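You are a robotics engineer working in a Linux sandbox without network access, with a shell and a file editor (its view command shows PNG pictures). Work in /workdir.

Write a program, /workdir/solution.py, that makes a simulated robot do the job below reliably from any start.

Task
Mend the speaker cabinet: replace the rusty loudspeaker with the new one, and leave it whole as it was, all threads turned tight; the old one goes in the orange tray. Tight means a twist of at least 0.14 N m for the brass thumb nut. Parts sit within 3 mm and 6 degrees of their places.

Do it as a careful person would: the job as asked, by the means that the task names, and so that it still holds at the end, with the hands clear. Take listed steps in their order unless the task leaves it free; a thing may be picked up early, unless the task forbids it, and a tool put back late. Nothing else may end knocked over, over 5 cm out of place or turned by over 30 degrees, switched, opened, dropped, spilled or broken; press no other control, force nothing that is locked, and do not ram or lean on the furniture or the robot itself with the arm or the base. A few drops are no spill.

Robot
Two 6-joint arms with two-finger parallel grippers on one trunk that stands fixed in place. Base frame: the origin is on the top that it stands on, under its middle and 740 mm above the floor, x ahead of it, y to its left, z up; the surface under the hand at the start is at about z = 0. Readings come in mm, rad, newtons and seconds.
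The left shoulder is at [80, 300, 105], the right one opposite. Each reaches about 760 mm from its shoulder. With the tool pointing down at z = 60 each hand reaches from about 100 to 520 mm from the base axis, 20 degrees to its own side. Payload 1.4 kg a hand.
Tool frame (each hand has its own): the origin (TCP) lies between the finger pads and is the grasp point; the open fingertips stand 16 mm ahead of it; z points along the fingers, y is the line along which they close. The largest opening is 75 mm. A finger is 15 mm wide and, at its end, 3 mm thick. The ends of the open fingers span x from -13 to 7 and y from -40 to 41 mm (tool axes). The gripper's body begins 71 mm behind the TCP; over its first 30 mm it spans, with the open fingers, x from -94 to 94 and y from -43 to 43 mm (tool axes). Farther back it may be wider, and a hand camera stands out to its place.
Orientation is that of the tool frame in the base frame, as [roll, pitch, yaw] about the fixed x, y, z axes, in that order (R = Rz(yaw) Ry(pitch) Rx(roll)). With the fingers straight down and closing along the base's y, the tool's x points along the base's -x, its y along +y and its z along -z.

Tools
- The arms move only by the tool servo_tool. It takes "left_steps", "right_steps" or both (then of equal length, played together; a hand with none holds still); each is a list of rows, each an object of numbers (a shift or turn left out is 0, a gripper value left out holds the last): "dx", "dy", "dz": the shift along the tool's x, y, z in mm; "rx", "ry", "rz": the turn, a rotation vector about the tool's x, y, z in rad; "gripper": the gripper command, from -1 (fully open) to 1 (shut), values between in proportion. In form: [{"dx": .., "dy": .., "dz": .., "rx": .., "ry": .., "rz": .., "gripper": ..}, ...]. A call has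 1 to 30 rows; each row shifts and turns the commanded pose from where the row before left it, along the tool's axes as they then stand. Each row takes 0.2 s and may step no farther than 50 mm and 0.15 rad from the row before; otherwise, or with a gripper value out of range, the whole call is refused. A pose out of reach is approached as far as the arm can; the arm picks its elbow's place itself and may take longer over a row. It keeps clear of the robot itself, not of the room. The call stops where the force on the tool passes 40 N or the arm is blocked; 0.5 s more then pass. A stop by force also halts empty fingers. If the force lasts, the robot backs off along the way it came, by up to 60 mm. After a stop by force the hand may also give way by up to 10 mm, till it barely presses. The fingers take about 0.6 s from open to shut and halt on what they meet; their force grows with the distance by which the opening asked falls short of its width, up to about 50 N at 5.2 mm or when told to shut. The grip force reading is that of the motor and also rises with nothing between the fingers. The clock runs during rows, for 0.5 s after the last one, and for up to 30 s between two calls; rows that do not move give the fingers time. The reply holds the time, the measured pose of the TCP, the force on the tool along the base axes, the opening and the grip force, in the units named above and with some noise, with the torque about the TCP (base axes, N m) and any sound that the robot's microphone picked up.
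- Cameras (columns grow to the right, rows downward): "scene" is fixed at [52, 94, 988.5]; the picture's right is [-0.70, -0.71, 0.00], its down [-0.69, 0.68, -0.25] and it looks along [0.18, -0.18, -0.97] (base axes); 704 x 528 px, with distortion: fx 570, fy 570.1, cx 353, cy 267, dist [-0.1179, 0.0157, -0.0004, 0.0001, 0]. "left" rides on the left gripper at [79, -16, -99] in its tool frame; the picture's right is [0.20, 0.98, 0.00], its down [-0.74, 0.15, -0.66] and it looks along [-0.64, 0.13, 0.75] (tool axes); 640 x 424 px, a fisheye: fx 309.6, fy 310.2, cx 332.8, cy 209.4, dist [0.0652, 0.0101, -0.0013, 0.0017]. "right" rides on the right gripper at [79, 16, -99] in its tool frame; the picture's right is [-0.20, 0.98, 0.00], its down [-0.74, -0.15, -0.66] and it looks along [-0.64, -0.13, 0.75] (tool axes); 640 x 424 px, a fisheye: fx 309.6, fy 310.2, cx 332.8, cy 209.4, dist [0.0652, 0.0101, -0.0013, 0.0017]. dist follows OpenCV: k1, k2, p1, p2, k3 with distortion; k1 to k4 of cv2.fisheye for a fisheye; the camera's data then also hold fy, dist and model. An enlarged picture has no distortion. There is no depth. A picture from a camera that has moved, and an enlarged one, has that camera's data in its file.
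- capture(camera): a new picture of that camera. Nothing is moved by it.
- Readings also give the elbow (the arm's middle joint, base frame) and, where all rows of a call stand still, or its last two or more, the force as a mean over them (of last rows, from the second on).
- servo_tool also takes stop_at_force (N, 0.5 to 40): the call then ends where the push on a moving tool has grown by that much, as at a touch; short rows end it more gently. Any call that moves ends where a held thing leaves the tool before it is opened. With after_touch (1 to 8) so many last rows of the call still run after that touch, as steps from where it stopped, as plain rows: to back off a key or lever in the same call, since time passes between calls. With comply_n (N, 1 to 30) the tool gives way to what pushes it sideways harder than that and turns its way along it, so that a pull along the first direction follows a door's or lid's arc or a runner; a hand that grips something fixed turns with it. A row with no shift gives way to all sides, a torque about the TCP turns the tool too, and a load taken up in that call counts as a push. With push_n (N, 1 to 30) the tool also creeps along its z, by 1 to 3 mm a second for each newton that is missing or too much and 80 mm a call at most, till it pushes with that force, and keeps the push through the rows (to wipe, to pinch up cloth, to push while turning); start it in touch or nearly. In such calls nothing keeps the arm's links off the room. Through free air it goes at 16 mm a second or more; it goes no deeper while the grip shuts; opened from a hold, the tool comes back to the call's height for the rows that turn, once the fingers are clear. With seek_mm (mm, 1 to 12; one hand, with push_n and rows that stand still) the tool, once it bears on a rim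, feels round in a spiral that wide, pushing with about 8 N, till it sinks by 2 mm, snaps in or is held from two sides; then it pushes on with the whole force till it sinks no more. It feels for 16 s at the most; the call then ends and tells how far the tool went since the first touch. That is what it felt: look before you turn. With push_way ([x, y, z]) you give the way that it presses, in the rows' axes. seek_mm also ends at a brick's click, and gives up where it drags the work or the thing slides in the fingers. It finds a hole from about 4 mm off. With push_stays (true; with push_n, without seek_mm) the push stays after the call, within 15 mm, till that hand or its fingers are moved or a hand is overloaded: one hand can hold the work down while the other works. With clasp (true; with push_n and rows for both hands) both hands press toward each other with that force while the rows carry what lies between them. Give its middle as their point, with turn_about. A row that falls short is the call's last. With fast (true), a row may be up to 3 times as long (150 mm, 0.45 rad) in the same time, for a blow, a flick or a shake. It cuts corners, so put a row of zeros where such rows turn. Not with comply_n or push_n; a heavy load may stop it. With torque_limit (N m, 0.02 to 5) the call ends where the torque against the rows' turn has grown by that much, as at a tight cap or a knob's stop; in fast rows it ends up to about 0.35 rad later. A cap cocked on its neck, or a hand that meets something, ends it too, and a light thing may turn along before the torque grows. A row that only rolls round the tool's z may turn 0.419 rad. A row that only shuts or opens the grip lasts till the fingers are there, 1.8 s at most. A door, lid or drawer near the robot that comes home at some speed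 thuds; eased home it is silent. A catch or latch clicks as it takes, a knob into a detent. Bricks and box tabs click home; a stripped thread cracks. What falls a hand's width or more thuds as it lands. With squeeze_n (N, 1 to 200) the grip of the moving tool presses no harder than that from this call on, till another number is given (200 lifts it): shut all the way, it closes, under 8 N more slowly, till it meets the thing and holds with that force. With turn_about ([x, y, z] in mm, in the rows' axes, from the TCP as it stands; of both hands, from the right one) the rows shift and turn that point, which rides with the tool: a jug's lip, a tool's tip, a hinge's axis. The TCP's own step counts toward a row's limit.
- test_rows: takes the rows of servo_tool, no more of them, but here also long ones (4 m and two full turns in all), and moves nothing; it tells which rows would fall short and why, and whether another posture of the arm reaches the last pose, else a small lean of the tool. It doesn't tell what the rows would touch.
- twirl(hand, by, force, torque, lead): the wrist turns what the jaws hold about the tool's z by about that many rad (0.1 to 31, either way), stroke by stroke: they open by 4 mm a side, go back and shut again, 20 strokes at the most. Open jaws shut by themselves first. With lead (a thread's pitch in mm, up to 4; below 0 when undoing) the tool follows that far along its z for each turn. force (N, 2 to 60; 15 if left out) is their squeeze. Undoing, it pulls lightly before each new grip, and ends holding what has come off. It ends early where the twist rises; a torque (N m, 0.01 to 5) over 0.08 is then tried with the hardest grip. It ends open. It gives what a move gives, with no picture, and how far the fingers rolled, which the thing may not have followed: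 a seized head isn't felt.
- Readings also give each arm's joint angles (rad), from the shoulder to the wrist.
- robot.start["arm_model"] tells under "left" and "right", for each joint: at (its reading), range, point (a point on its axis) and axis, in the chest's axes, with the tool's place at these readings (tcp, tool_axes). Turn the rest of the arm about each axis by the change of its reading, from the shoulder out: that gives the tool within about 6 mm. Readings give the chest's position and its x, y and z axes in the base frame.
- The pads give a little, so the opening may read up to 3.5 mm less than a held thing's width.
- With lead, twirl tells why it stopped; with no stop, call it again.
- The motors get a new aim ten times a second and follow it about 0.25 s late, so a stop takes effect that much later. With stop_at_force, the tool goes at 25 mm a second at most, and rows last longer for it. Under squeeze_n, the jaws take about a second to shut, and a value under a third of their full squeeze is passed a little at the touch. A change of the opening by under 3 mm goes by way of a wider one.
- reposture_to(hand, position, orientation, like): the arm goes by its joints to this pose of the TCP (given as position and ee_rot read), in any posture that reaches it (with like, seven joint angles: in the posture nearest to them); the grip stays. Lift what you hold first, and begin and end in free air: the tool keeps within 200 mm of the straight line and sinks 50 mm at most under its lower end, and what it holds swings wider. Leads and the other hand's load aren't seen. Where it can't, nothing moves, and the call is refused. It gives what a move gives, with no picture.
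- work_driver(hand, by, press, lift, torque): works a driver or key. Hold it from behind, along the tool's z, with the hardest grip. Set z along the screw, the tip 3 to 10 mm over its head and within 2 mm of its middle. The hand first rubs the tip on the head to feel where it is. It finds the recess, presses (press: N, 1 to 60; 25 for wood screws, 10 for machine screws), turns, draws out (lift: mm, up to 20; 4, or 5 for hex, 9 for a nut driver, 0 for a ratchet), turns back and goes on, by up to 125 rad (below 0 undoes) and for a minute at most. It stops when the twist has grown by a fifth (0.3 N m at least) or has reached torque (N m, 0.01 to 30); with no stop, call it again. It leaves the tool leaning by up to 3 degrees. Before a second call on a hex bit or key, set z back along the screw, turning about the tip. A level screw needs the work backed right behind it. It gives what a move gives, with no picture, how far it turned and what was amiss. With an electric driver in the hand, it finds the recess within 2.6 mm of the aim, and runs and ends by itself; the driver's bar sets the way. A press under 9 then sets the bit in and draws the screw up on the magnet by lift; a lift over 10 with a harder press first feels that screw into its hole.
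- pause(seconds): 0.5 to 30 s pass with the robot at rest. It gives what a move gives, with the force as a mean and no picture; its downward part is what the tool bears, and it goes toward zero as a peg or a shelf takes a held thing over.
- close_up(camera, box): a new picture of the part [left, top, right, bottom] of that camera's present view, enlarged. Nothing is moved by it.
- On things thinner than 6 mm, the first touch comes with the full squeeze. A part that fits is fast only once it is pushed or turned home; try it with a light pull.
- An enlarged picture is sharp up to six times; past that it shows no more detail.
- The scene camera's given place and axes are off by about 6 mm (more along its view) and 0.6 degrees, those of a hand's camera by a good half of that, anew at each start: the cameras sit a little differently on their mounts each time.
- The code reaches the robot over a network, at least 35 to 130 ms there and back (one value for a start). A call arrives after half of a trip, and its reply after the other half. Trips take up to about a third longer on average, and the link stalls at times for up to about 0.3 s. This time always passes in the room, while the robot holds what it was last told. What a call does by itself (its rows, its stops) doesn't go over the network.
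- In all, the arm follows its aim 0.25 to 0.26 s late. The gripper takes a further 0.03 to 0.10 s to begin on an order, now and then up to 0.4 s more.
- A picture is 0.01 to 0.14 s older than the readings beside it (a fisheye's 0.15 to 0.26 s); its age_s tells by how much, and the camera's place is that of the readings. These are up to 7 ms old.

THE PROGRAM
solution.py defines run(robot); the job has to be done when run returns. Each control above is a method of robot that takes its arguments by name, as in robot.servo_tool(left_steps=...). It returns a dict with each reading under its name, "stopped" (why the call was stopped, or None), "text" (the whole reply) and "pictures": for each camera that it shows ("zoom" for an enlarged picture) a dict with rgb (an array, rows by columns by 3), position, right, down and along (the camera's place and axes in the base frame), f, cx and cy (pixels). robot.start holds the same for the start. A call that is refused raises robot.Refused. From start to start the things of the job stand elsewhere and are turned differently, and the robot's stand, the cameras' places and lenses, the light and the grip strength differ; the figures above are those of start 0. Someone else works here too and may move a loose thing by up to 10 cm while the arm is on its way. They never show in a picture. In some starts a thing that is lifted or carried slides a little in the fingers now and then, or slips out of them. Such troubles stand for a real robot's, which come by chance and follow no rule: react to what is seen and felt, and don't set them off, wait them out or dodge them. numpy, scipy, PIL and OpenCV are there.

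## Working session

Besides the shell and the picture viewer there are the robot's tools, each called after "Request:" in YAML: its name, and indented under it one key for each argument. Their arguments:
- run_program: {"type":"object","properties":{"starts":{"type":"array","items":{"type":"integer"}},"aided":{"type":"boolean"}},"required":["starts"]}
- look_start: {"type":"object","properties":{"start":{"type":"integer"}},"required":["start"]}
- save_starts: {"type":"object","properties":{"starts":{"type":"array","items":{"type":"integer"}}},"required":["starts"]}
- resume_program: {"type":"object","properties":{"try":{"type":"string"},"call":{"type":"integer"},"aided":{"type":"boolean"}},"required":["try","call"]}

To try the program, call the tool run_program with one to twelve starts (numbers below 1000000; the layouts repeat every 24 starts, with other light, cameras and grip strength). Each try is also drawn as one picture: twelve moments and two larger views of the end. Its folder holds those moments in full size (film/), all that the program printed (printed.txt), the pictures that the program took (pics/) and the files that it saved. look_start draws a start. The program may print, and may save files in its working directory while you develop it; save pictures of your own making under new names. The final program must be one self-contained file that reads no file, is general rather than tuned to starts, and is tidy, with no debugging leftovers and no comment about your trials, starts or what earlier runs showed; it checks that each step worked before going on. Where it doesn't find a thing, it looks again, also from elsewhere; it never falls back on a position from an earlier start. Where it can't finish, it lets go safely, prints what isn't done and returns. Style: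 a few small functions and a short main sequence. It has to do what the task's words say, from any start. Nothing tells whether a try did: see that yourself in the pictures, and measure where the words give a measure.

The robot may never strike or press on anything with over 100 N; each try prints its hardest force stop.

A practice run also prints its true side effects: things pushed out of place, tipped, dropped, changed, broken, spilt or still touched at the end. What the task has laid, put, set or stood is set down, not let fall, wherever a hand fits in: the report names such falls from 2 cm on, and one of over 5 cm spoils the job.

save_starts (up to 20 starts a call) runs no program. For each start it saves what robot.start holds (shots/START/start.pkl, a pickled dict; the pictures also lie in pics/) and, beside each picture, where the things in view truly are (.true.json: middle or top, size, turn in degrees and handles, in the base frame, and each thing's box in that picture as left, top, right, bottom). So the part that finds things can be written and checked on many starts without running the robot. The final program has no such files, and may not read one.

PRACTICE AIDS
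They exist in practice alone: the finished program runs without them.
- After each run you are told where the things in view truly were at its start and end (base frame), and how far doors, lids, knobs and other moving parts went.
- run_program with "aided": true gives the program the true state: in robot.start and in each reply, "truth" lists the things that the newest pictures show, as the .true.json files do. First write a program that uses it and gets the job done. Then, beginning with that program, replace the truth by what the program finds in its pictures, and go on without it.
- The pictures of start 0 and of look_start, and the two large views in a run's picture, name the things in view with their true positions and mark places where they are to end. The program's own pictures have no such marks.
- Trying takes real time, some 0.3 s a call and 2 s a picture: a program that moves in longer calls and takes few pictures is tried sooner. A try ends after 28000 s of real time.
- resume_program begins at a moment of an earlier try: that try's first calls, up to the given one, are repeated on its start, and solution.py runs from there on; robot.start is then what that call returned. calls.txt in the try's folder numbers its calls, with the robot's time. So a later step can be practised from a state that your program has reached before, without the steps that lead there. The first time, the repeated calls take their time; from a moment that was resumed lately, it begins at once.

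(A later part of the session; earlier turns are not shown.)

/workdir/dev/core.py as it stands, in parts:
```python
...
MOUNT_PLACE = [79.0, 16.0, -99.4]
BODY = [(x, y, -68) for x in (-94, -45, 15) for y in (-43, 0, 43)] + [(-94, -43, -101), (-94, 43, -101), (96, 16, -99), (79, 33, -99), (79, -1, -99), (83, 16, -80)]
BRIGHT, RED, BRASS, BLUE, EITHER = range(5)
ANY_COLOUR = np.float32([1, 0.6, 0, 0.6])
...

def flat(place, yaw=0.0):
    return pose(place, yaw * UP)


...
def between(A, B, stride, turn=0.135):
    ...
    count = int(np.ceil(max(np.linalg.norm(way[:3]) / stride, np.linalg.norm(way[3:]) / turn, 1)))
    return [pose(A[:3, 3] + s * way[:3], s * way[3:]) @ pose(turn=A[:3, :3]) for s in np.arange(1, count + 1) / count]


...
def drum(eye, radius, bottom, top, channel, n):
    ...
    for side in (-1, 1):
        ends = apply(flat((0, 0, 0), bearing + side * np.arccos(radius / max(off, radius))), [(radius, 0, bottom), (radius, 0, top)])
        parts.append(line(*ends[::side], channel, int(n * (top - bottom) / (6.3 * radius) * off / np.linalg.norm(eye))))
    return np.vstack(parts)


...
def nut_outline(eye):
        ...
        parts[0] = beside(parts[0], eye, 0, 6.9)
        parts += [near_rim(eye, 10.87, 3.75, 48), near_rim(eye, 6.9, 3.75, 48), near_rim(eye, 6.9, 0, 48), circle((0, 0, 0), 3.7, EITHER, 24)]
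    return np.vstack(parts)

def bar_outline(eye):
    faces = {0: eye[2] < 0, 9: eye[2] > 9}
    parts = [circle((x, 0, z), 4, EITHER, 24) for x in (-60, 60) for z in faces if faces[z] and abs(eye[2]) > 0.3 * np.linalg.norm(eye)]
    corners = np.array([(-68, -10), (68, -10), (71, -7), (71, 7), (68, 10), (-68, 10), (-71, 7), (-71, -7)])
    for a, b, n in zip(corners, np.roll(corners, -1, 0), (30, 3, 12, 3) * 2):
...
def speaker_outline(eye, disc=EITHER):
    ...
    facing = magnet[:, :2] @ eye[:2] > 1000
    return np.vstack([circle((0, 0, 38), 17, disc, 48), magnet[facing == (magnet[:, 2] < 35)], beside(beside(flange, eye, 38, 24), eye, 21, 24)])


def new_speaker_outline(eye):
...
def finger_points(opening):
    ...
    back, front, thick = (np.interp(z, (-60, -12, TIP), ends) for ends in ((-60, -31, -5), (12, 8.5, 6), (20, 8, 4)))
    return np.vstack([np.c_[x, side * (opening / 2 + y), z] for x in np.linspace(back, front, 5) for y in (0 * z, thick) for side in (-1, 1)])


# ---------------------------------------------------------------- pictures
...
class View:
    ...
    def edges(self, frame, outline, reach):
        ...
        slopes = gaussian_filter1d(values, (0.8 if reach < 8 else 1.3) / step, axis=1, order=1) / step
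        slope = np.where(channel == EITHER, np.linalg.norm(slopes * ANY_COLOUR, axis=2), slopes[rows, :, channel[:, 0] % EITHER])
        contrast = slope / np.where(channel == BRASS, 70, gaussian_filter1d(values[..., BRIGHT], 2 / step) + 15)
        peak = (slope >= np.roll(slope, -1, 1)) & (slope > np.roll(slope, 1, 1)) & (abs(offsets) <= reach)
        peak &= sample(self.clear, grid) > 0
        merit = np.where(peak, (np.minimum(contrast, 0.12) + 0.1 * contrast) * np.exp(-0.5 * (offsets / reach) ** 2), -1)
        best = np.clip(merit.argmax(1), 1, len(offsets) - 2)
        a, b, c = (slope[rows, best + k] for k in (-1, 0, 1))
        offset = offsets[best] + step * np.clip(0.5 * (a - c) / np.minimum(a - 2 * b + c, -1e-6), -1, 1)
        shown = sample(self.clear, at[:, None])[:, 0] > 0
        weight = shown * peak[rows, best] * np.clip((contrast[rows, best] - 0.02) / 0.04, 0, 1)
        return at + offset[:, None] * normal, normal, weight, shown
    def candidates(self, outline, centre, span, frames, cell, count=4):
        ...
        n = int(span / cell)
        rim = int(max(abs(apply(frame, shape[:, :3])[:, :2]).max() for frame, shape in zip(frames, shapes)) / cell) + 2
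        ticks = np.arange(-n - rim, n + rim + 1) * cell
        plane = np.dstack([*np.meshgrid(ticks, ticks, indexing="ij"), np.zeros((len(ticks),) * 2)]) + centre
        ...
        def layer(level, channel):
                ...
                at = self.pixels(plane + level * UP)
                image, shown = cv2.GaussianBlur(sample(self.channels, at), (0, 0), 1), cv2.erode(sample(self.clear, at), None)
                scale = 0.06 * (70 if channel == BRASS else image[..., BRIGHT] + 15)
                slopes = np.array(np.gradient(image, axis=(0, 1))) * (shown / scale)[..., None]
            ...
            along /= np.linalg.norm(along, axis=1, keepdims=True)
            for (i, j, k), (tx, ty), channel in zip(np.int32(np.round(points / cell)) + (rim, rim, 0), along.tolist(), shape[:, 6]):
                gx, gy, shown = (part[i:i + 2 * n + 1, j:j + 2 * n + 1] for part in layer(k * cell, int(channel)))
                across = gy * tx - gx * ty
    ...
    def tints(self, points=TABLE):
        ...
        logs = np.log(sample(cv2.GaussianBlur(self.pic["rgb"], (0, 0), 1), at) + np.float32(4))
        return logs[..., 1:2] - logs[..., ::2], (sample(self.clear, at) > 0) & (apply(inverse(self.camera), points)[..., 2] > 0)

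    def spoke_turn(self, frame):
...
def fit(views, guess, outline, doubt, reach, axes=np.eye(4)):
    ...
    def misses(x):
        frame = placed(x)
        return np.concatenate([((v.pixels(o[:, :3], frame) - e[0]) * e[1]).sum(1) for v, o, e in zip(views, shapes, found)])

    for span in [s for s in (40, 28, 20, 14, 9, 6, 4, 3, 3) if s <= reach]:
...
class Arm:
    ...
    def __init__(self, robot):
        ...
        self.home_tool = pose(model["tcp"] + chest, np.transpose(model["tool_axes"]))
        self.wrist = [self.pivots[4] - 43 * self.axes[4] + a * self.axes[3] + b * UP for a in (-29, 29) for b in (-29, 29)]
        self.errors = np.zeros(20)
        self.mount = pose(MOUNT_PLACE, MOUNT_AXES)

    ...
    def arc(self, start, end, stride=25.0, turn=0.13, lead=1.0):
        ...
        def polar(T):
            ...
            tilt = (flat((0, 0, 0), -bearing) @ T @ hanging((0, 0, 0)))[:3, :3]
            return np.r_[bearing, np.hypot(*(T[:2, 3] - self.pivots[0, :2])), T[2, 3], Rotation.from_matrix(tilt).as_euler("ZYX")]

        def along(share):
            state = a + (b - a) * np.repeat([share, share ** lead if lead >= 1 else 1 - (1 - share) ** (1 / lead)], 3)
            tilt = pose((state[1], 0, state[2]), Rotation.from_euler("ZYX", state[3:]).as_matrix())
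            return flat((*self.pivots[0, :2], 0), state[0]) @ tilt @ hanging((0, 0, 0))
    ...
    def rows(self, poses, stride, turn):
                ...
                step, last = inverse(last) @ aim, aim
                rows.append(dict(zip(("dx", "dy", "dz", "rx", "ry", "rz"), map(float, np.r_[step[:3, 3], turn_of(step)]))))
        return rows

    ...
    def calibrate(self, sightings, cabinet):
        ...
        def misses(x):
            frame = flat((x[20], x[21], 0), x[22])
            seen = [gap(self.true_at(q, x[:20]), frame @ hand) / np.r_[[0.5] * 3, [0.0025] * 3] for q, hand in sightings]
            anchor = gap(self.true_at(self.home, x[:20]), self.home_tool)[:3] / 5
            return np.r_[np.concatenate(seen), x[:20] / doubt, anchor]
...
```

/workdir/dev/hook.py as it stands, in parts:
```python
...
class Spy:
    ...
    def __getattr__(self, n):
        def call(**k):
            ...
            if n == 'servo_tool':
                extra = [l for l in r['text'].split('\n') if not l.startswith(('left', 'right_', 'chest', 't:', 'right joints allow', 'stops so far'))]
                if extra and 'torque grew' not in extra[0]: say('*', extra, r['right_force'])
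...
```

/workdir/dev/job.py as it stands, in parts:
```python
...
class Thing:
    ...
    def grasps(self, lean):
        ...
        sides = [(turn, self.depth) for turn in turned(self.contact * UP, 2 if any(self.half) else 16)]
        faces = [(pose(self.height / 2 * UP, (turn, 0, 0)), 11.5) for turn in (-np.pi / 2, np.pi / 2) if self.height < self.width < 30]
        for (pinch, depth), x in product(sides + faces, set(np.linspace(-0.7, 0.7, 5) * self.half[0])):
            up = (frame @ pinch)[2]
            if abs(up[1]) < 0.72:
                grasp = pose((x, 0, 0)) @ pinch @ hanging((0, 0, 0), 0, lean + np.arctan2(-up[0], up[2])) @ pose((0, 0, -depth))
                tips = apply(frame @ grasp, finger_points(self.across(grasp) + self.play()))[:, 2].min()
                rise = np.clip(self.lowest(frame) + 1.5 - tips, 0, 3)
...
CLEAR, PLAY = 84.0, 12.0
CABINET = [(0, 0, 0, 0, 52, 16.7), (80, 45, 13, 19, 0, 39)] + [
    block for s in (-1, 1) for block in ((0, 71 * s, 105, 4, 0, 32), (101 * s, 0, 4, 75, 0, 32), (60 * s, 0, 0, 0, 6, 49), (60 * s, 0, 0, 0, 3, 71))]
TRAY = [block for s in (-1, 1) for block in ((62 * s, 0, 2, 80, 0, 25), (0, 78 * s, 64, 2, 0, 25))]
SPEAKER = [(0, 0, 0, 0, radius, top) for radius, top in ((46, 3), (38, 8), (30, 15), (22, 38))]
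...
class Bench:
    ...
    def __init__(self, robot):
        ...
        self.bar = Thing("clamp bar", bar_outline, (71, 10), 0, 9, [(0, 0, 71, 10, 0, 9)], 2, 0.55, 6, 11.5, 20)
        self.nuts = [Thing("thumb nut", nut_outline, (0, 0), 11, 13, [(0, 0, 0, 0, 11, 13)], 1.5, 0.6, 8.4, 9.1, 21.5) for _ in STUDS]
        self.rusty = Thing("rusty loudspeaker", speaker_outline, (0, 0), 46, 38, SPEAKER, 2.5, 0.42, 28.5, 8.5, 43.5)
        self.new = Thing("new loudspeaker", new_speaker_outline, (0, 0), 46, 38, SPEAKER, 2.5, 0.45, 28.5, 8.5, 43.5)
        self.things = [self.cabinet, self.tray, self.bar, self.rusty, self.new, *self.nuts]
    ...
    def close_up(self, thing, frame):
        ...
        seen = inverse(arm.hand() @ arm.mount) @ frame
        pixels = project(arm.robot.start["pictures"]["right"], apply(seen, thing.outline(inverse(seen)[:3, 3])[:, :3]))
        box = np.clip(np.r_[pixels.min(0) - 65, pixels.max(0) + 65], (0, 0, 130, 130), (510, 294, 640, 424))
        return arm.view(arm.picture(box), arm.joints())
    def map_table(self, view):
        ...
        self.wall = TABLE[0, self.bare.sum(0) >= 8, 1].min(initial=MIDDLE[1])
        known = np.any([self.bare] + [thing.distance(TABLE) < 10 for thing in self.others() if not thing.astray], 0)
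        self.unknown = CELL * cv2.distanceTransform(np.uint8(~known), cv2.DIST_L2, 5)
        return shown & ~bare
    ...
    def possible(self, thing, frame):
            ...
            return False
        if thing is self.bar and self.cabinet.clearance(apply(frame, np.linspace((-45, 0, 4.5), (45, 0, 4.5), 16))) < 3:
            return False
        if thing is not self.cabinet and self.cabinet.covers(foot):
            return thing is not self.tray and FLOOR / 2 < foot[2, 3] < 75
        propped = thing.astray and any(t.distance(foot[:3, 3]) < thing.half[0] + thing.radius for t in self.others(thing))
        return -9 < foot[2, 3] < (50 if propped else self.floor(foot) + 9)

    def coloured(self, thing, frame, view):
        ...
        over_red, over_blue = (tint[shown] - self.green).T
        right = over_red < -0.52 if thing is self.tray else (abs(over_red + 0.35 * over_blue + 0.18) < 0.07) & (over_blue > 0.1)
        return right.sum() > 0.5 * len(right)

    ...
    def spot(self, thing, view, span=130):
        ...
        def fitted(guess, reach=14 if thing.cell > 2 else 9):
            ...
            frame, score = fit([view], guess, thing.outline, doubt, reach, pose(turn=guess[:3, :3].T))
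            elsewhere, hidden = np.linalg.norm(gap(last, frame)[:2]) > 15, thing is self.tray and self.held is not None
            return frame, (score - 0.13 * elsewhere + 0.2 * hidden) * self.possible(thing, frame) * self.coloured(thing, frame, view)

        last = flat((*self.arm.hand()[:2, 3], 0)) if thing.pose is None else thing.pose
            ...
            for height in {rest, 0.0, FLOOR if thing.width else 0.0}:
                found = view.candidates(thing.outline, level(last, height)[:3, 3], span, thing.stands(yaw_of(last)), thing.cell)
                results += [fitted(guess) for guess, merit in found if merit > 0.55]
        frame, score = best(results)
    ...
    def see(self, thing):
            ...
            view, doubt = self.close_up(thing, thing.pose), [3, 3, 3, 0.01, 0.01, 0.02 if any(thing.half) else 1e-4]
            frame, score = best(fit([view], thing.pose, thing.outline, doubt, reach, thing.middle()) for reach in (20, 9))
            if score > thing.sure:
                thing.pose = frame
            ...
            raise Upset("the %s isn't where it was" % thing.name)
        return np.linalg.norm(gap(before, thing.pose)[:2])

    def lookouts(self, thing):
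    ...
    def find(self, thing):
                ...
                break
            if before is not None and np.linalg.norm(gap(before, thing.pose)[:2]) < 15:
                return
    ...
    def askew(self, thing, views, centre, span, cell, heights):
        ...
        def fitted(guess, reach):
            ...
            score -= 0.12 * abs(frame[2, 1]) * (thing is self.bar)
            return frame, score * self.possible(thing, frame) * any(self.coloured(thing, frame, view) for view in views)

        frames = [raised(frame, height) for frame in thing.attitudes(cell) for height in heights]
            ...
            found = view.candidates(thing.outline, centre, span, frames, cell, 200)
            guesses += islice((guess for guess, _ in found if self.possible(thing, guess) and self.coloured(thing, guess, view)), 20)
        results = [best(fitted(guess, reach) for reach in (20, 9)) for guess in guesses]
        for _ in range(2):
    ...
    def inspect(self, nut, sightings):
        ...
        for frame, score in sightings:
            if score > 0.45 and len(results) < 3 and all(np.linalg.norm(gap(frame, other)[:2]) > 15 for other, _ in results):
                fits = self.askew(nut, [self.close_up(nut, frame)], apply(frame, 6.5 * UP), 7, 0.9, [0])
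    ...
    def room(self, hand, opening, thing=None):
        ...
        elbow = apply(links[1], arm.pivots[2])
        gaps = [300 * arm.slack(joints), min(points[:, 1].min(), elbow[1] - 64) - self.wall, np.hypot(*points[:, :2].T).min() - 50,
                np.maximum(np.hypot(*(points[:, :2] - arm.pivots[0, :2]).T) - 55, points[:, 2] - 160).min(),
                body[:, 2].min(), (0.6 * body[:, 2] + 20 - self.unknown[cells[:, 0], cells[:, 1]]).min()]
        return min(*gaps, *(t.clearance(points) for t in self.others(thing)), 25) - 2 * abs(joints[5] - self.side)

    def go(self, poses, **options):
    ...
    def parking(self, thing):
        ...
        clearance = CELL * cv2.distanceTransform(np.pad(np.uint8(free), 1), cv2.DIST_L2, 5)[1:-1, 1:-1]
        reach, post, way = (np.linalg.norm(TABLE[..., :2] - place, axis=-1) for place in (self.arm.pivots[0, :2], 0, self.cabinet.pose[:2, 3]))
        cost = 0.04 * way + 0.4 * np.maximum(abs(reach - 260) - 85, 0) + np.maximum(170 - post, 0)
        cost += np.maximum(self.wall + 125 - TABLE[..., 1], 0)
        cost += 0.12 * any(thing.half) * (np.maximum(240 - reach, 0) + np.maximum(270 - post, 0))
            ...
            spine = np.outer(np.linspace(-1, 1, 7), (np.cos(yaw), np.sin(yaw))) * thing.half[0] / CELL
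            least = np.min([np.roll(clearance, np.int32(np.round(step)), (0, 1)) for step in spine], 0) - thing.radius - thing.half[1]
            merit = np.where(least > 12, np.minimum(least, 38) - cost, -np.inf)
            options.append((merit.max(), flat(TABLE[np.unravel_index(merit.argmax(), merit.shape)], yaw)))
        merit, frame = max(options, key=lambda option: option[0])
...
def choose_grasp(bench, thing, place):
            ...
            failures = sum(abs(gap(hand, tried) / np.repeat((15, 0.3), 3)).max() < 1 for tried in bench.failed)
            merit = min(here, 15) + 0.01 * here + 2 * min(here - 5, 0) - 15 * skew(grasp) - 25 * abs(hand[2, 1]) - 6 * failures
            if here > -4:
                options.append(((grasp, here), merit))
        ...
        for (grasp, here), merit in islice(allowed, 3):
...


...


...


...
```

```bash
cd /workdir; sed -i "s/'right joints allow', 'stops so far'/'right joints allow', 'stops so far', 'head pan'/" dev/hook.py; grep -n "doesn't get" runs/037_start124/trace.txt | head -1; awk '$2>=530 && $2<=600' runs/037_start124/trace.txt | cut -c1-230; echo; awk '$2>=595 && $2<=660' runs/037_start128/trace.txt | cut -c1-230
```

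```text
296: 650.6  568   ! line_up the hand doesn't get to the cabinet
 626.2  531    < spot bar  =  [0.86, 0.74] [ 398.9 -272.6   -1.5  179.6] 
 627.2  533    < spot bar  =  [0.91, 0.91] [ 399.3 -271.7   -0.8  179.9] 
 628.2  535    < spot bar  =  [0.94, 0.94] [ 400.  -272.    -0.2  179.7] 
 628.2  535   < line_up bar [ 0.  -0.  33.5 -0. ] 2 = None [-1.    0.32  1.43 -0.08  0.09  0.02]
 629.5  537    < spot bar  =  [0.98, 0.98] [ 399.1 -271.5   -0.8  179.8] 
 630.4  539    < spot bar  =  [0.91, 0.91] [ 398.9 -271.2   -0.5  179.9] 
 630.4  539   < line_up bar [ 0.  -0.  17.5 -0. ] 1 = None [ 0.53  0.47  0.37 -0.08 -0.03  0.02]
 635.3  542  < pick bar [ 0.  -0.  17.5 -0. ] = None F [0.2, -0.1, -2.6] Mz -0.04 w 19.2 
 635.3  542  > put Place[ 0.   0.  49.3  0. ]
 637.2  544   < check_hold =  [0.7] [-1.13 -0.19 17.13] tilt [0.52 0.07]
 637.2  545   < choose_goal Place[ 0.   0.  49.3  0. ] = [ 0.   0.  49.3  0. ] tilt 0.00 room 14
 640.9  546   < travel [ 410.8 -124.4   67.5  -90.9] = None [ 1.41 -0.77 -2.  ] 
 640.9  547   < spot cabinet  =  [0.8, 0.8] [ 410.6 -123.4    0.3  -90.4] 
 640.9  548   < check_hold =  [0.87] [-0.67 -0.01 16.28] tilt [-0.11  0.09]
 642.2  550    < spot cabinet  =  [0.8, 0.8] [ 411.2 -122.6    0.9  -90.4] 
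 643.1  552    < spot cabinet  =  [0.79, 0.79] [ 411.1 -122.4    0.6  -90.6] 
 643.1  552   < line_up cabinet [ 0.7  0.  95.3 -0.2] 2 = None [-0.51  0.88 -0.13  0.17  0.17 -0.38]
 644.1  554    < spot cabinet  =  [0.8, 0.8] [ 411.  -122.3   -0.1  -90.6] 
 645.0  556    < spot cabinet  =  [0.79, 0.79] [ 411.1 -121.9    0.1  -90.5] 
 645.9  558    < spot cabinet  =  [0.79, 0.79] [ 410.8 -121.7    0.8  -90.5] 
 646.9  560    < spot cabinet  =  [0.8, 0.8] [ 410.7 -121.6    0.8  -90.5] 
 647.8  562    < spot cabinet  =  [0.81, 0.81] [ 410.2 -121.4    0.8  -90.5] 
 648.7  564    < spot cabinet  =  [0.8, 0.8] [ 410.2 -121.5    0.2  -90.4] 
 649.7  566    < spot cabinet  =  [0.8, 0.8] [ 411.  -121.9    0.4  -90.4] 
 650.6  568    < spot cabinet  =  [0.79, 0.79] [ 411.1 -121.9    1.   -90.5] 
 650.6  568   ! line_up the hand doesn't get to the cabinet
 650.6  568  ! put the hand doesn't get to the cabinet
 650.6  568  > put Place[ 0.   0.  49.3  0. ]
 651.7  570   < check_hold =  [0.87] [-0.66  0.   16.31] tilt [-0.1   0.12]
 651.7  571   < choose_goal Place[ 0.   0.  49.3  0. ] = [ 0.   0.  49.3  0. ] tilt 0.00 room 11
 653.1  572   < travel [ 411.1 -122.6   66.6  -90.7] = None [ 0.36 -0.54 -1.74] 
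 653.1  573   < spot cabinet  =  [0.79, 0.79] [ 410.2 -121.7    0.5  -90.3] 
 653.1  574   < check_hold =  [0.87] [-0.65  0.   16.25] tilt [-0.14  0.14]
 654.2  576    < spot cabinet  =  [0.8, 0.8] [ 410.  -121.5   -0.4  -90.3] 
 654.2  576   < line_up cabinet [ 0.7  0.  95.3 -0.2] 2 = None [ 0.97  0.91  0.97  0.26 -0.41  0.03]
 655.1  578    < spot cabinet  =  [0.8, 0.8] [ 410.7 -121.4   -1.3  -90.4] 
 656.0  580    < spot cabinet  =  [0.8, 0.8] [ 411.7 -121.5    0.   -90.4] 
 656.9  582    < spot cabinet  =  [0.8, 0.8] [ 410.7 -121.     1.3  -90.4] 
 657.8  584    < spot cabinet  =  [0.79, 0.79] [ 410.6 -121.6    0.8  -90.4] 
 658.8  586    < spot cabinet  =  [0.8, 0.8] [ 409.1 -121.8    1.1  -90.4] 
 659.6  588    < spot cabinet  =  [0.81, 0.81] [ 410.9 -121.2    0.4  -90.4] 
 660.6  590    < spot cabinet  =  [0.78, 0.78] [ 410.7 -121.9    0.5  -90.5] 
 661.5  592    < spot cabinet  =  [0.8, 0.8] [ 411.2 -122.2    0.5  -90.6] 
 661.5  592   < line_up cabinet [ 0.7  0.  90.1 -0.2] 0.6 = None [ 0.91  0.1   0.77  0.07 -0.07 -0.16]

 654.9  596    < spot cabinet  =  [0.88, 0.88] [ 386.  -307.6   -0.5  -97.5] 
 654.9  596   < line_up cabinet [-59.9  -0.4  95.6 -67.5] 2 = None [-0.11 -0.09 -1.14 -0.22 -0.07  0.27]
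 655.8  598    < spot cabinet  =  [0.88, 0.88] [ 386.1 -306.9   -0.5  -97.3] 
 656.6  600    < spot cabinet  =  [0.88, 0.88] [ 386.6 -306.2    0.2  -97.1] 
 657.5  602    < spot cabinet  =  [0.88, 0.88] [ 386.1 -305.6    0.4  -97.2] 
 658.4  604    < spot cabinet  =  [0.88, 0.88] [ 386.3 -305.7    0.3  -97.2] 
 659.2  606    < spot cabinet  =  [0.88, 0.88] [ 385.7 -305.4    0.2  -97.1] 
 660.0  608    < spot cabinet  =  [0.88, 0.88] [ 385.5 -305.6   -0.3  -97.1] 
 660.0  608   < line_up cabinet [-59.9  -0.4  90.3 -67.5] 0.5 = None [ 0.03  0.08 -0.82  0.2  -0.39 -0.08]
 663.2  611   lower [-1.2 -0.4  8.6]4.4 [-1.3 -0.2  7.9]8.2 [-1.4 -0.8  6.4]19.3
 663.2  612   < spot cabinet  0 =  [0.88, 0.88] [ 386.3 -306.1   -1.9  -97.3] 
 664.4  614   < check_hold =  [0.89] [-0.61 -0.05 16.29] tilt [1.3  0.03]
 665.2  616    < spot cabinet  =  [0.88, 0.88] [ 385.4 -306.1    0.3  -97.3] 
 665.2  616   < line_up cabinet [-60.   -0.2  95.3 -67.5] 2 = None [-0.62 -0.22  1.71  0.02 -0.08 -0.09]
 666.1  618    < spot cabinet  =  [0.88, 0.88] [ 385.7 -305.9   -0.9  -97.3] 
 666.9  620    < spot cabinet  =  [0.88, 0.88] [ 387.  -305.8   -0.8  -97.2] 
 667.8  622    < spot cabinet  =  [0.88, 0.88] [ 386.6 -306.4    0.3  -97.3] 
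 668.6  624    < spot cabinet  =  [0.88, 0.88] [ 386.1 -306.8    0.5  -97.4] 
 669.4  626    < spot cabinet  =  [0.88, 0.88] [ 385.9 -306.7    1.8  -97.4] 
 670.3  628    < spot cabinet  =  [0.88, 0.88] [ 385.7 -306.9    0.1  -97.5] 
 671.1  630    < spot cabinet  =  [0.88, 0.88] [ 385.8 -307.4   -0.5  -97.5] 
 671.9  632    < spot cabinet  =  [0.89, 0.89] [ 386.7 -307.4    0.6  -97.5] 
 671.9  632   ! line_up the hand doesn't get to the cabinet
 671.9  632  ! put the hand doesn't get to the cabinet
 671.9  632  > put Place[-60.    0.   63.2   0. ]
 673.0  634   < check_hold =  [0.93] [-0.93 -0.09 16.44] tilt [1.97 0.05]
 673.0  635   < choose_goal Place[-60.    0.   63.2   0. ] = [-60.    0.   63.2   0. ] tilt 0.00 room 14
 674.3  636   < travel [ 394.1 -247.9   80.2 -165. ] = None [-0.78 -0.25 -2.96] 
 674.3  637   < spot cabinet  =  [0.87, 0.87] [ 385.7 -307.4    0.4  -97.4] 
 674.3  638   < check_hold =  [0.93] [-0.87 -0.12 16.53] tilt [1.64 0.05]
 675.3  640    < spot cabinet  =  [0.89, 0.89] [ 386.3 -306.8   -0.2  -97.4] 
 676.1  642    < spot cabinet  =  [0.88, 0.88] [ 386.4 -307.7    0.7  -97.5] 
 676.1  642   < line_up cabinet [-59.9  -0.4  95.5 -67.5] 2 = None [ 1.22  0.28  0.67  0.08 -0.25  0.08]
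 677.0  644    < spot cabinet  =  [0.88, 0.88] [ 386.8 -306.5   -0.6  -97.3] 
 677.8  646    < spot cabinet  =  [0.87, 0.87] [ 386.6 -306.8   -0.2  -97.3] 
 677.8  646   < line_up cabinet [-59.9  -0.4  90.2 -67.5] 0.5 = None [ 0.08  0.42 -0.11 -0.06  0.24 -0.15]
 682.5  651   lower [0.5 0.1 7.7]0.6 [ 0.6 -0.1  5.6]0.8 [0.3 0.2 0.2]-0.2 [ 0.2  0.5 -0. ]3.7 [ 0.7  0.6 -1. ]11.5
 682.5  652   < spot cabinet  0 =  [0.88, 0.88] [ 386.8 -306.5   -0.7  -97.3] 
 682.5  652   > let_go
 686.4  657  < spot cabinet  =  [0.88, 0.88] [ 385.9 -306.7    1.7  -97.3] 
 686.4  658  < spot nut  =  [0.94, 0.95] [ 393.9 -247.3   63.2  -97.3] 
 691.0  660   < travel [ 393.7 -247.    82.2  -90.8] = None [-0.    0.39 -0.95] 
```

View /workdir/runs/037_start127/film.png

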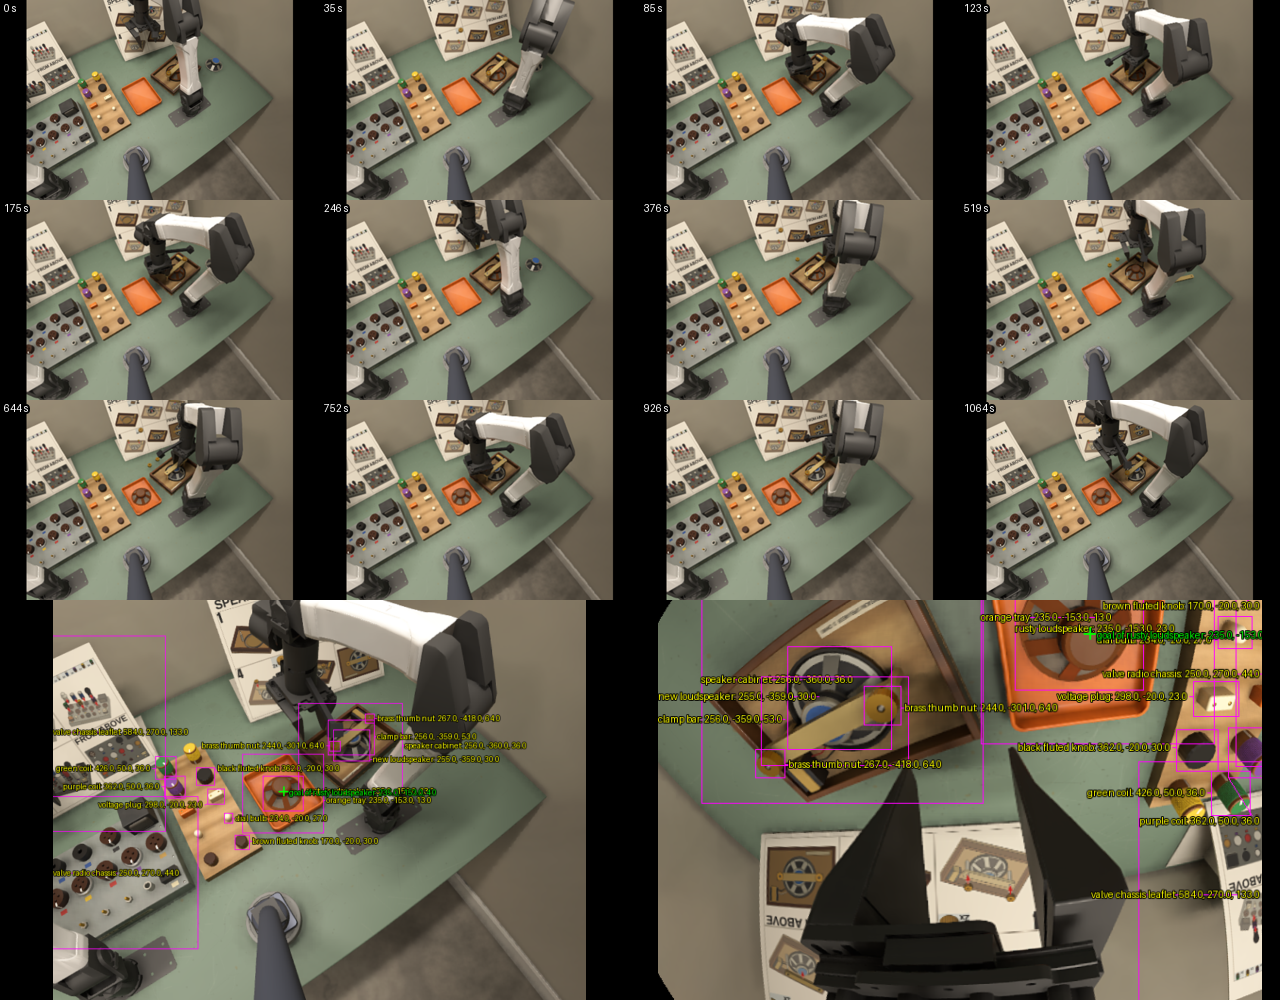

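```bash
cd /workdir/dev; python3 -m black --version; python3 -m pyflakes --version; python3 -m pycodestyle --version; cat core.py job.py | awk 'length>120' | wc -l;  cat core.py job.py | awk 'length>130' | wc -l; cat core.py job.py | awk 'length>140' | wc -l; python3 --version; cat toss.py; cat drop.py
```

```text
41
21
7
Python 3.13.15

# ================================================================ DEV ONLY: things tossed on purpose
RNG = np.random.default_rng(int(time.time() * 1e3) % 100000 + __import__('os').getpid())
_call = Arm.call
def truth(b, thing):
    b.arm.robot.capture(camera='scene'); b.arm.robot.capture(camera='right')
    return [(t['centre'], np.round(apply(inverse(b.cabinet.pose), t['centre'])).tolist(), t['tilt']) for t in STATE['truth'] if thing.name in t['name']]
def call(self, rows, **o):
    b = STATE['bench']
    if self.reply['t'] > 1600: raise SystemError('time cap')
    if STATE.get('drop') and b.held and sys._getframe(3).f_code.co_name == 'travel' and len(rows) < 30:
        STATE['drop'] = False; k = max(len(rows) - int(RNG.integers(1, 5)), 0); rows = [dict(r) for r in rows[:k + 1]]
        rows[k]['gripper'] = float(np.clip(1 - (b.held.width + 20) / 37.5, -1, 1))
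        _call(self, rows + [{}], **o); _call(self, [{'gripper': 1.0}, {}, {}])
        say('FELL', b.held.name, truth(b, b.held)); return 'dropped'
    return _call(self, rows, **o)
Arm.call = call
def take(bench, thing):
    if bench.held is not thing:
        bench.find(thing); pick(bench, thing, choose_grasp(bench, thing, bench.parking(thing)))
def run(robot):
    try:
        spy = Spy(robot); bench = Bench(spy); cabinet = bench.cabinet; arm = bench.arm
        persist(bench, Bench.survey)
        for thing, x in [*zip(bench.nuts, STUDS), (bench.bar, None)]:
            try:
                if x: bench.find(thing); unscrew(bench, thing, x)
                for trial in range(TOSSES[x is None]):
                    if arm.reply['t'] > (700, 1100, 1350)[[*STUDS, None].index(x)]: break
                    persist(bench, take, thing)
                    at = apply(cabinet.pose, (RNG.uniform(-90, 90), RNG.uniform(-65, 65) * (1 if x else 1.6), 0))
                    STATE['drop'] = True; t0 = arm.reply['t']
                    try: bench.travel(hanging((*at[:2], 60), arm.bearing(at) + RNG.uniform(-1, 1) * (1 if x else 1.7)))
                    except Upset: pass
                    persist(bench, park, thing)
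                    say('RESULT ok', thing.name, round(arm.reply['t'] - t0), truth(bench, thing))
            except Trouble as e:
                say('RESULT fail', thing.name, e, truth(bench, thing)); withdraw(bench)
    except Exception: say(traceback.format_exc()[-900:])
    finally:
        say('end fmax', STATE.get('fmax')); pickle.dump((LOG, SNAP), open('fits.pkl', 'wb'))
TOSSES = (4, 2)

# ================================================================ DEV ONLY: injected drops
RNG = np.random.default_rng(int(time.time() * 1e3) % 100000 + __import__('os').getpid())
_call = Arm.call
def call(self, rows, **o):
    b = STATE['bench']
    if STATE.get('drop') and b.held and len(rows) > 4 and sys._getframe(3).f_code.co_name == 'travel':
        STATE['drop'] = False; k = int(RNG.uniform(0, 1) * len(rows)); rows = [dict(r) for r in rows[:k + 1]]
        rows[k]['gripper'] = float(np.clip(1 - (b.held.width + 20) / 37.5, -1, 1)); say('DROP', b.held.name, 'at row', k)
        _call(self, rows + [{}], **o); _call(self, [{'gripper': 1.0}, {}, {}])
        self.robot.capture(camera='scene'); say('FELL', [(t['centre'], t['tilt'], t['foot_top_z']) for t in STATE['truth'] if b.held.name in t['name']], 'hand', short(self.hand()))
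        return 'dropped'
    return _call(self, rows, **o)
Arm.call = call
_persist2 = persist
def persist(bench, step, *a):
    STATE['drop'] = step.__name__ != 'survey' and RNG.uniform() < 0.4
    return _persist2(bench, step, *a)
python3.13: No module named black
python3.13: No module named pyflakes
python3.13: No module named pycodestyle
```

```bash
cd /workdir/dev; cp core.py core_v9.py; cp job.py job_v9.py
cat > wrap.py <<'E'
import ast
def rep(f, pairs):
    s = open(f).read()
    for a, b in pairs:
        assert s.count(a) == 1, (s.count(a), a)
        s = s.replace(a, b)
    open(f, 'w').write(s)
rep('core.py', [
("BODY = [(x, y, -68) for x in (-94, -45, 15) for y in (-43, 0, 43)] + [(-94, -43, -101), (-94, 43, -101), (96, 16, -99), (79, 33, -99), (79, -1, -99), (83, 16, -80)]",
 "BODY = [(x, y, -68) for x in (-94, -45, 15) for y in (-43, 0, 43)] + [\n    (-94, -43, -101), (-94, 43, -101), (96, 16, -99), (79, 33, -99), (79, -1, -99), (83, 16, -80)]"),
("""    return [pose(A[:3, 3] + s * way[:3], s * way[3:]) @ pose(turn=A[:3, :3]) for s in np.arange(1, count + 1) / count]""",
 """    return [pose(A[:3, 3] + s * way[:3], s * way[3:]) @ pose(turn=A[:3, :3]) for s in np.arange(1, count + 1) / count]"""),
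("""        ends = apply(flat((0, 0, 0), bearing + side * np.arccos(radius / max(off, radius))), [(radius, 0, bottom), (radius, 0, top)])
""", """        tangent = flat((0, 0, 0), bearing + side * np.arccos(radius / max(off, radius)))
        ends = apply(tangent, [(radius, 0, bottom), (radius, 0, top)])
"""),
("""        parts += [near_rim(eye, 10.87, 3.75, 48), near_rim(eye, 6.9, 3.75, 48), near_rim(eye, 6.9, 0, 48), circle((0, 0, 0), 3.7, EITHER, 24)]
""", """        parts += [near_rim(eye, radius, height, 48) for radius, height in ((10.87, 3.75), (6.9, 3.75), (6.9, 0))]
        parts.append(circle((0, 0, 0), 3.7, EITHER, 24))
"""),
("""    parts = [circle((x, 0, z), 4, EITHER, 24) for x in (-60, 60) for z in faces if faces[z] and abs(eye[2]) > 0.3 * np.linalg.norm(eye)]
""", """    steep = abs(eye[2]) > 0.3 * np.linalg.norm(eye)
    parts = [circle((x, 0, z), 4, EITHER, 24) for x in (-60, 60) for z in faces if faces[z] and steep]
"""),
("""    return np.vstack([circle((0, 0, 38), 17, disc, 48), magnet[facing == (magnet[:, 2] < 35)], beside(beside(flange, eye, 38, 24), eye, 21, 24)])
""", """    return np.vstack([circle((0, 0, 38), 17, disc, 48), magnet[facing == (magnet[:, 2] < 35)],
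                      beside(beside(flange, eye, 38, 24), eye, 21, 24)])
"""),
("""    return np.vstack([np.c_[x, side * (opening / 2 + y), z] for x in np.linspace(back, front, 5) for y in (0 * z, thick) for side in (-1, 1)])
""", """    return np.vstack([np.c_[x, side * (opening / 2 + y), z]
                      for x in np.linspace(back, front, 5) for y in (0 * z, thick) for side in (-1, 1)])
"""),
("""        slope = np.where(channel == EITHER, np.linalg.norm(slopes * ANY_COLOUR, axis=2), slopes[rows, :, channel[:, 0] % EITHER])
""", """        either = np.linalg.norm(slopes * ANY_COLOUR, axis=2)
        slope = np.where(channel == EITHER, either, slopes[rows, :, channel[:, 0] % EITHER])
"""),
("""        merit = np.where(peak, (np.minimum(contrast, 0.12) + 0.1 * contrast) * np.exp(-0.5 * (offsets / reach) ** 2), -1)
        best = np.clip(merit.argmax(1), 1, len(offsets) - 2)
        a, b, c = (slope[rows, best + k] for k in (-1, 0, 1))
        offset = offsets[best] + step""", """        merit = (np.minimum(contrast, 0.12) + 0.1 * contrast) * np.exp(-0.5 * (offsets / reach) ** 2)
        top = np.clip(np.where(peak, merit, -1).argmax(1), 1, len(offsets) - 2)
        a, b, c = (slope[rows, top + k] for k in (-1, 0, 1))
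        offset = offsets[top] + step"""),
("peak[rows, best] * np.clip((contrast[rows, best] - 0.02)", "peak[rows, top] * np.clip((contrast[rows, top] - 0.02)"),
("""        rim = int(max(abs(apply(frame, shape[:, :3])[:, :2]).max() for frame, shape in zip(frames, shapes)) / cell) + 2
""", """        rim = int(max(abs(apply(frame, shape[:, :3])[:, :2]).max() for frame, shape in zip(frames, shapes)) / cell) + 2
"""),
("""                image, shown = cv2.GaussianBlur(sample(self.channels, at), (0, 0), 1), cv2.erode(sample(self.clear, at), None)
""", """                image = cv2.GaussianBlur(sample(self.channels, at), (0, 0), 1)
                shown = cv2.erode(sample(self.clear, at), None)
"""),
("""            for (i, j, k), (tx, ty), channel in zip(np.int32(np.round(points / cell)) + (rim, rim, 0), along.tolist(), shape[:, 6]):
""", """            cells = np.int32(np.round(points / cell)) + (rim, rim, 0)
            for (i, j, k), (tx, ty), channel in zip(cells, along.tolist(), shape[:, 6]):
"""),
("""        return logs[..., 1:2] - logs[..., ::2], (sample(self.clear, at) > 0) & (apply(inverse(self.camera), points)[..., 2] > 0)
""", """        ahead = apply(inverse(self.camera), points)[..., 2] > 0
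        return logs[..., 1:2] - logs[..., ::2], (sample(self.clear, at) > 0) & ahead
"""),
("""        return np.concatenate([((v.pixels(o[:, :3], frame) - e[0]) * e[1]).sum(1) for v, o, e in zip(views, shapes, found)])
""", """        return np.concatenate([((view.pixels(shape[:, :3], frame) - edge) * normal).sum(1)
                               for view, shape, (edge, normal, _, _) in zip(views, shapes, found)])
"""),
("""        self.wrist = [self.pivots[4] - 43 * self.axes[4] + a * self.axes[3] + b * UP for a in (-29, 29) for b in (-29, 29)]
""", """        self.wrist = [self.pivots[4] - 43 * self.axes[4] + a * self.axes[3] + b * UP
                      for a, b in product((-29, 29), repeat=2)]
"""),
("""            return np.r_[bearing, np.hypot(*(T[:2, 3] - self.pivots[0, :2])), T[2, 3], Rotation.from_matrix(tilt).as_euler("ZYX")]
""", """            reach = np.hypot(*(T[:2, 3] - self.pivots[0, :2]))
            return np.r_[bearing, reach, T[2, 3], Rotation.from_matrix(tilt).as_euler("ZYX")]
"""),
("""            state = a + (b - a) * np.repeat([share, share ** lead if lead >= 1 else 1 - (1 - share) ** (1 / lead)], 3)
""", """            state = a + (b - a) * np.repeat([share, share ** lead if lead >= 1 else 1 - (1 - share) ** (1 / lead)], 3)
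"""),
("""                rows.append(dict(zip(("dx", "dy", "dz", "rx", "ry", "rz"), map(float, np.r_[step[:3, 3], turn_of(step)]))))
""", """                rows.append(dict(zip(("dx", "dy", "dz", "rx", "ry", "rz"), np.r_[step[:3, 3], turn_of(step)].tolist())))
"""),
("""            seen = [gap(self.true_at(q, x[:20]), frame @ hand) / np.r_[[0.5] * 3, [0.0025] * 3] for q, hand in sightings]
""", """            seen = [gap(self.true_at(q, x[:20]), frame @ hand) / np.repeat((0.5, 0.0025), 3) for q, hand in sightings]
"""),
])
rep('job.py', [
("""CABINET = [(0, 0, 0, 0, 52, 16.7), (80, 45, 13, 19, 0, 39)] + [
    block for s in (-1, 1) for block in ((0, 71 * s, 105, 4, 0, 32), (101 * s, 0, 4, 75, 0, 32), (60 * s, 0, 0, 0, 6, 49), (60 * s, 0, 0, 0, 3, 71))]
""", """CABINET = [(0, 0, 0, 0, 52, 16.7), (80, 45, 13, 19, 0, 39)] + [block for s in (-1, 1) for block in (
    (0, 71 * s, 105, 4, 0, 32), (101 * s, 0, 4, 75, 0, 32), (60 * s, 0, 0, 0, 6, 49), (60 * s, 0, 0, 0, 3, 71))]
"""),
("""        faces = [(pose(self.height / 2 * UP, (turn, 0, 0)), 11.5) for turn in (-np.pi / 2, np.pi / 2) if self.height < self.width < 30]
""", """        faces = [(pose(self.height / 2 * UP, (turn, 0, 0)), 11.5)
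                 for turn in (-np.pi / 2, np.pi / 2) if self.height < self.width < 30]
"""),
("""                grasp = pose((x, 0, 0)) @ pinch @ hanging((0, 0, 0), 0, lean + np.arctan2(-up[0], up[2])) @ pose((0, 0, -depth))
""", """                down = hanging((0, 0, 0), 0, lean + np.arctan2(-up[0], up[2]))
                grasp = pose((x, 0, 0)) @ pinch @ down @ pose((0, 0, -depth))
"""),
("""        self.nuts = [Thing("thumb nut", nut_outline, (0, 0), 11, 13, [(0, 0, 0, 0, 11, 13)], 1.5, 0.6, 8.4, 9.1, 21.5) for _ in STUDS]
""", """        self.nuts = [Thing("thumb nut", nut_outline, (0, 0), 11, 13, [(0, 0, 0, 0, 11, 13)], 1.5, 0.6, 8.4, 9.1, 21.5)
                     for _ in STUDS]
"""),
("""        pixels = project(arm.robot.start["pictures"]["right"], apply(seen, thing.outline(inverse(seen)[:3, 3])[:, :3]))
""", """        pixels = project(arm.robot.start["pictures"]["right"], apply(seen, thing.outline(inverse(seen)[:3, 3])[:, :3]))
"""),
("""        known = np.any([self.bare] + [thing.distance(TABLE) < 10 for thing in self.others() if not thing.astray], 0)
""", """        known = np.any([self.bare] + [thing.distance(TABLE) < 10 for thing in self.others() if not thing.astray], 0)
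"""),
("""        if thing is self.bar and self.cabinet.clearance(apply(frame, np.linspace((-45, 0, 4.5), (45, 0, 4.5), 16))) < 3:
""", """        if thing is self.bar and self.cabinet.clearance(apply(frame, np.linspace((-45, 0, 4.5), (45, 0, 4.5), 16))) < 3:
"""),
("""        propped = thing.astray and any(t.distance(foot[:3, 3]) < thing.half[0] + thing.radius for t in self.others(thing))
        return -9 < foot[2, 3] < (50 if propped else self.floor(foot) + 9)
""", """        propped = any(t.distance(foot[:3, 3]) < thing.half[0] + thing.radius for t in self.others(thing))
        return -9 < foot[2, 3] < (50 if thing.astray and propped else self.floor(foot) + 9)
"""),
("""        right = over_red < -0.52 if thing is self.tray else (abs(over_red + 0.35 * over_blue + 0.18) < 0.07) & (over_blue > 0.1)
""", """        orange, brass = over_red < -0.52, (abs(over_red + 0.35 * over_blue + 0.18) < 0.07) & (over_blue > 0.1)
        right = orange if thing is self.tray else brass
"""),
("""            elsewhere, hidden = np.linalg.norm(gap(last, frame)[:2]) > 15, thing is self.tray and self.held is not None
            return frame, (score - 0.13 * elsewhere + 0.2 * hidden) * self.possible(thing, frame) * self.coloured(thing, frame, view)
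""", """            score += 0.2 * (thing is self.tray and self.held is not None) - 0.13 * (apart(last, frame) > 15)
            return frame, score * self.possible(thing, frame) * self.coloured(thing, frame, view)
"""),
("""                found = view.candidates(thing.outline, level(last, height)[:3, 3], span, thing.stands(yaw_of(last)), thing.cell)
""", """                centre = level(last, height)[:3, 3]
                found = view.candidates(thing.outline, centre, span, thing.stands(yaw_of(last)), thing.cell)
"""),
("""            frame, score = best(fit([view], thing.pose, thing.outline, doubt, reach, thing.middle()) for reach in (20, 9))
""", """            frame, score = best(fit([view], before, thing.outline, doubt, reach, thing.middle()) for reach in (20, 9))
"""),
("        return np.linalg.norm(gap(before, thing.pose)[:2])\n", "        return apart(before, thing.pose)\n"),
("""            if before is not None and np.linalg.norm(gap(before, thing.pose)[:2]) < 15:""", """            if before is not None and apart(before, thing.pose) < 15:"""),
("""            return frame, score * self.possible(thing, frame) * any(self.coloured(thing, frame, view) for view in views)
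""", """            return frame, score * plausible(frame, views)

        def plausible(frame, views):
            return self.possible(thing, frame) and any(self.coloured(thing, frame, view) for view in views)
"""),
("""            guesses += islice((guess for guess, _ in found if self.possible(thing, guess) and self.coloured(thing, guess, view)), 20)
""", """            guesses += islice((guess for guess, _ in found if plausible(guess, [view])), 20)
"""),
("all(np.linalg.norm(gap(frame, other)[:2]) > 15 for other, _ in results)", "all(apart(frame, other) > 15 for other, _ in results)"),
("""        gaps = [300 * arm.slack(joints), min(points[:, 1].min(), elbow[1] - 64) - self.wall, np.hypot(*points[:, :2].T).min() - 50,
                np.maximum(np.hypot(*(points[:, :2] - arm.pivots[0, :2]).T) - 55, points[:, 2] - 160).min(),
                body[:, 2].min(), (0.6 * body[:, 2] + 20 - self.unknown[cells[:, 0], cells[:, 1]]).min()]
        return min(*gaps, *(t.clearance(points) for t in self.others(thing)), 25) - 2 * abs(joints[5] - self.side)
""", """        wall = min(points[:, 1].min(), elbow[1] - 64) - self.wall
        trunk = np.hypot(*points[:, :2].T).min() - 50
        shoulder = np.maximum(np.hypot(*(points[:, :2] - arm.pivots[0, :2]).T) - 55, points[:, 2] - 160).min()
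        ground = np.minimum(body[:, 2], 0.6 * body[:, 2] + 20 - self.unknown[cells[:, 0], cells[:, 1]]).min()
        things = [t.clearance(points) for t in self.others(thing)]
        return min(300 * arm.slack(joints), wall, trunk, shoulder, ground, *things, 25) - 2 * abs(joints[5] - self.side)
"""),
("""        reach, post, way = (np.linalg.norm(TABLE[..., :2] - place, axis=-1) for place in (self.arm.pivots[0, :2], 0, self.cabinet.pose[:2, 3]))
""", """        reach, post, way = (np.linalg.norm(TABLE[..., :2] - place, axis=-1)
                            for place in (self.arm.pivots[0, :2], 0, self.cabinet.pose[:2, 3]))
"""),
("""            least = np.min([np.roll(clearance, np.int32(np.round(step)), (0, 1)) for step in spine], 0) - thing.radius - thing.half[1]
""", """            least = np.min([np.roll(clearance, np.int32(np.round(step)), (0, 1)) for step in spine], 0)
            least = least - thing.radius - thing.half[1]
"""),
("""            merit = min(here, 15) + 0.01 * here + 2 * min(here - 5, 0) - 15 * skew(grasp) - 25 * abs(hand[2, 1]) - 6 * failures
            if here > -4:
                options.append(((grasp, here), merit))
""", """            awkward = 15 * skew(grasp) + 25 * abs(hand[2, 1]) + 6 * failures
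            if here > -4:
                options.append(((grasp, here), min(here, 15) + 0.01 * here + 2 * min(here - 5, 0) - awkward))
"""),
("""    options = [(grasp, min(bench.room(hand, 55, bar) for hand in approach(bar, frame, grasp)) - 5 * skew(grasp)) for grasp in grasps]
    grasp = next((grasp for grasp, room in ranked(options) if room > 0 and arm.reaches(*approach(bar, frame, grasp))), None)
""", """    options = ranked((grasp, min(bench.room(hand, 55, bar) for hand in approach(bar, frame, grasp)) - 5 * skew(grasp))
                     for grasp in grasps)
    grasp = next((grasp for grasp, room in options if room > 0 and arm.reaches(*approach(bar, frame, grasp))), None)
"""),
("""    return next((goal for goal, _ in ranked(options) if bench.arm.reaches(*approach(thing, place.frame() @ goal, grasp))), None)
""", """    goals = (goal for goal, _ in ranked(options) if bench.arm.reaches(*approach(thing, place.frame() @ goal, grasp)))
    return next(goals, None)
"""),
("""    return hanging((x, 0, max(height, NUT_SEAT - 1) + HOLD), bench.arm.bearing(apply(frame, (x, 0, 0))) - yaw_of(frame) + angle)
""", """    bearing = bench.arm.bearing(apply(frame, (x, 0, 0))) - yaw_of(frame)
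    return hanging((x, 0, max(height, NUT_SEAT - 1) + HOLD), bearing + angle)
"""),
("    if np.linalg.norm(gap(arm.hand(), nut.pose)[:2]) > 8:", "    if apart(arm.hand(), nut.pose) > 8:"),
("""    return arm.follow(arm.arc(frame @ on_stud(bench, x, height, start), frame @ on_stud(bench, x, height + rise, end), 8, 0.28), fast=True, **options)
""", """    way = arm.arc(frame @ on_stud(bench, x, height, start), frame @ on_stud(bench, x, height + rise, end), 8, 0.28)
    return arm.follow(way, fast=True, **options)
"""),
])
rep('core.py', [('''def flat(place, yaw=0.0):''', '''def apart(A, B):
    """The level distance between two poses."""
    return np.linalg.norm(B[:2, 3] - A[:2, 3])


def flat(place, yaw=0.0):''')])
E
python3 wrap.py; cat core.py job.py | awk 'length>120 {print length": "$0}'
```

```text
122:         """How far, in mm, a hand pose keeps from the joints' ends, the wall, the robot, unknown ground and the things."""
134:         hand, _ = search([View(pic, arm.mount) for pic, _ in shots], np.eye(4), finger_outline, [4, 4, 4, 0.004, 0.004, 0.004], 14, 4)
136:         found = [fit([view], guess, cabinet_outline, [15, 15, 15, 0.06, 0.06, 0.08], 20) for view in (arm.view(*shot) for shot in shots)
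134:                  for guess, _ in view.candidates(cabinet_outline, np.r_[MIDDLE + (60, 0), 0], 240, cabinet.stands(), cabinet.cell, 2)]
135:              ("put the rusty loudspeaker in the tray", bring, bench.rusty, Place(bench.tray, turned(TRAY_FLOOR * UP, 8), 10, 2.5, 14)),
```

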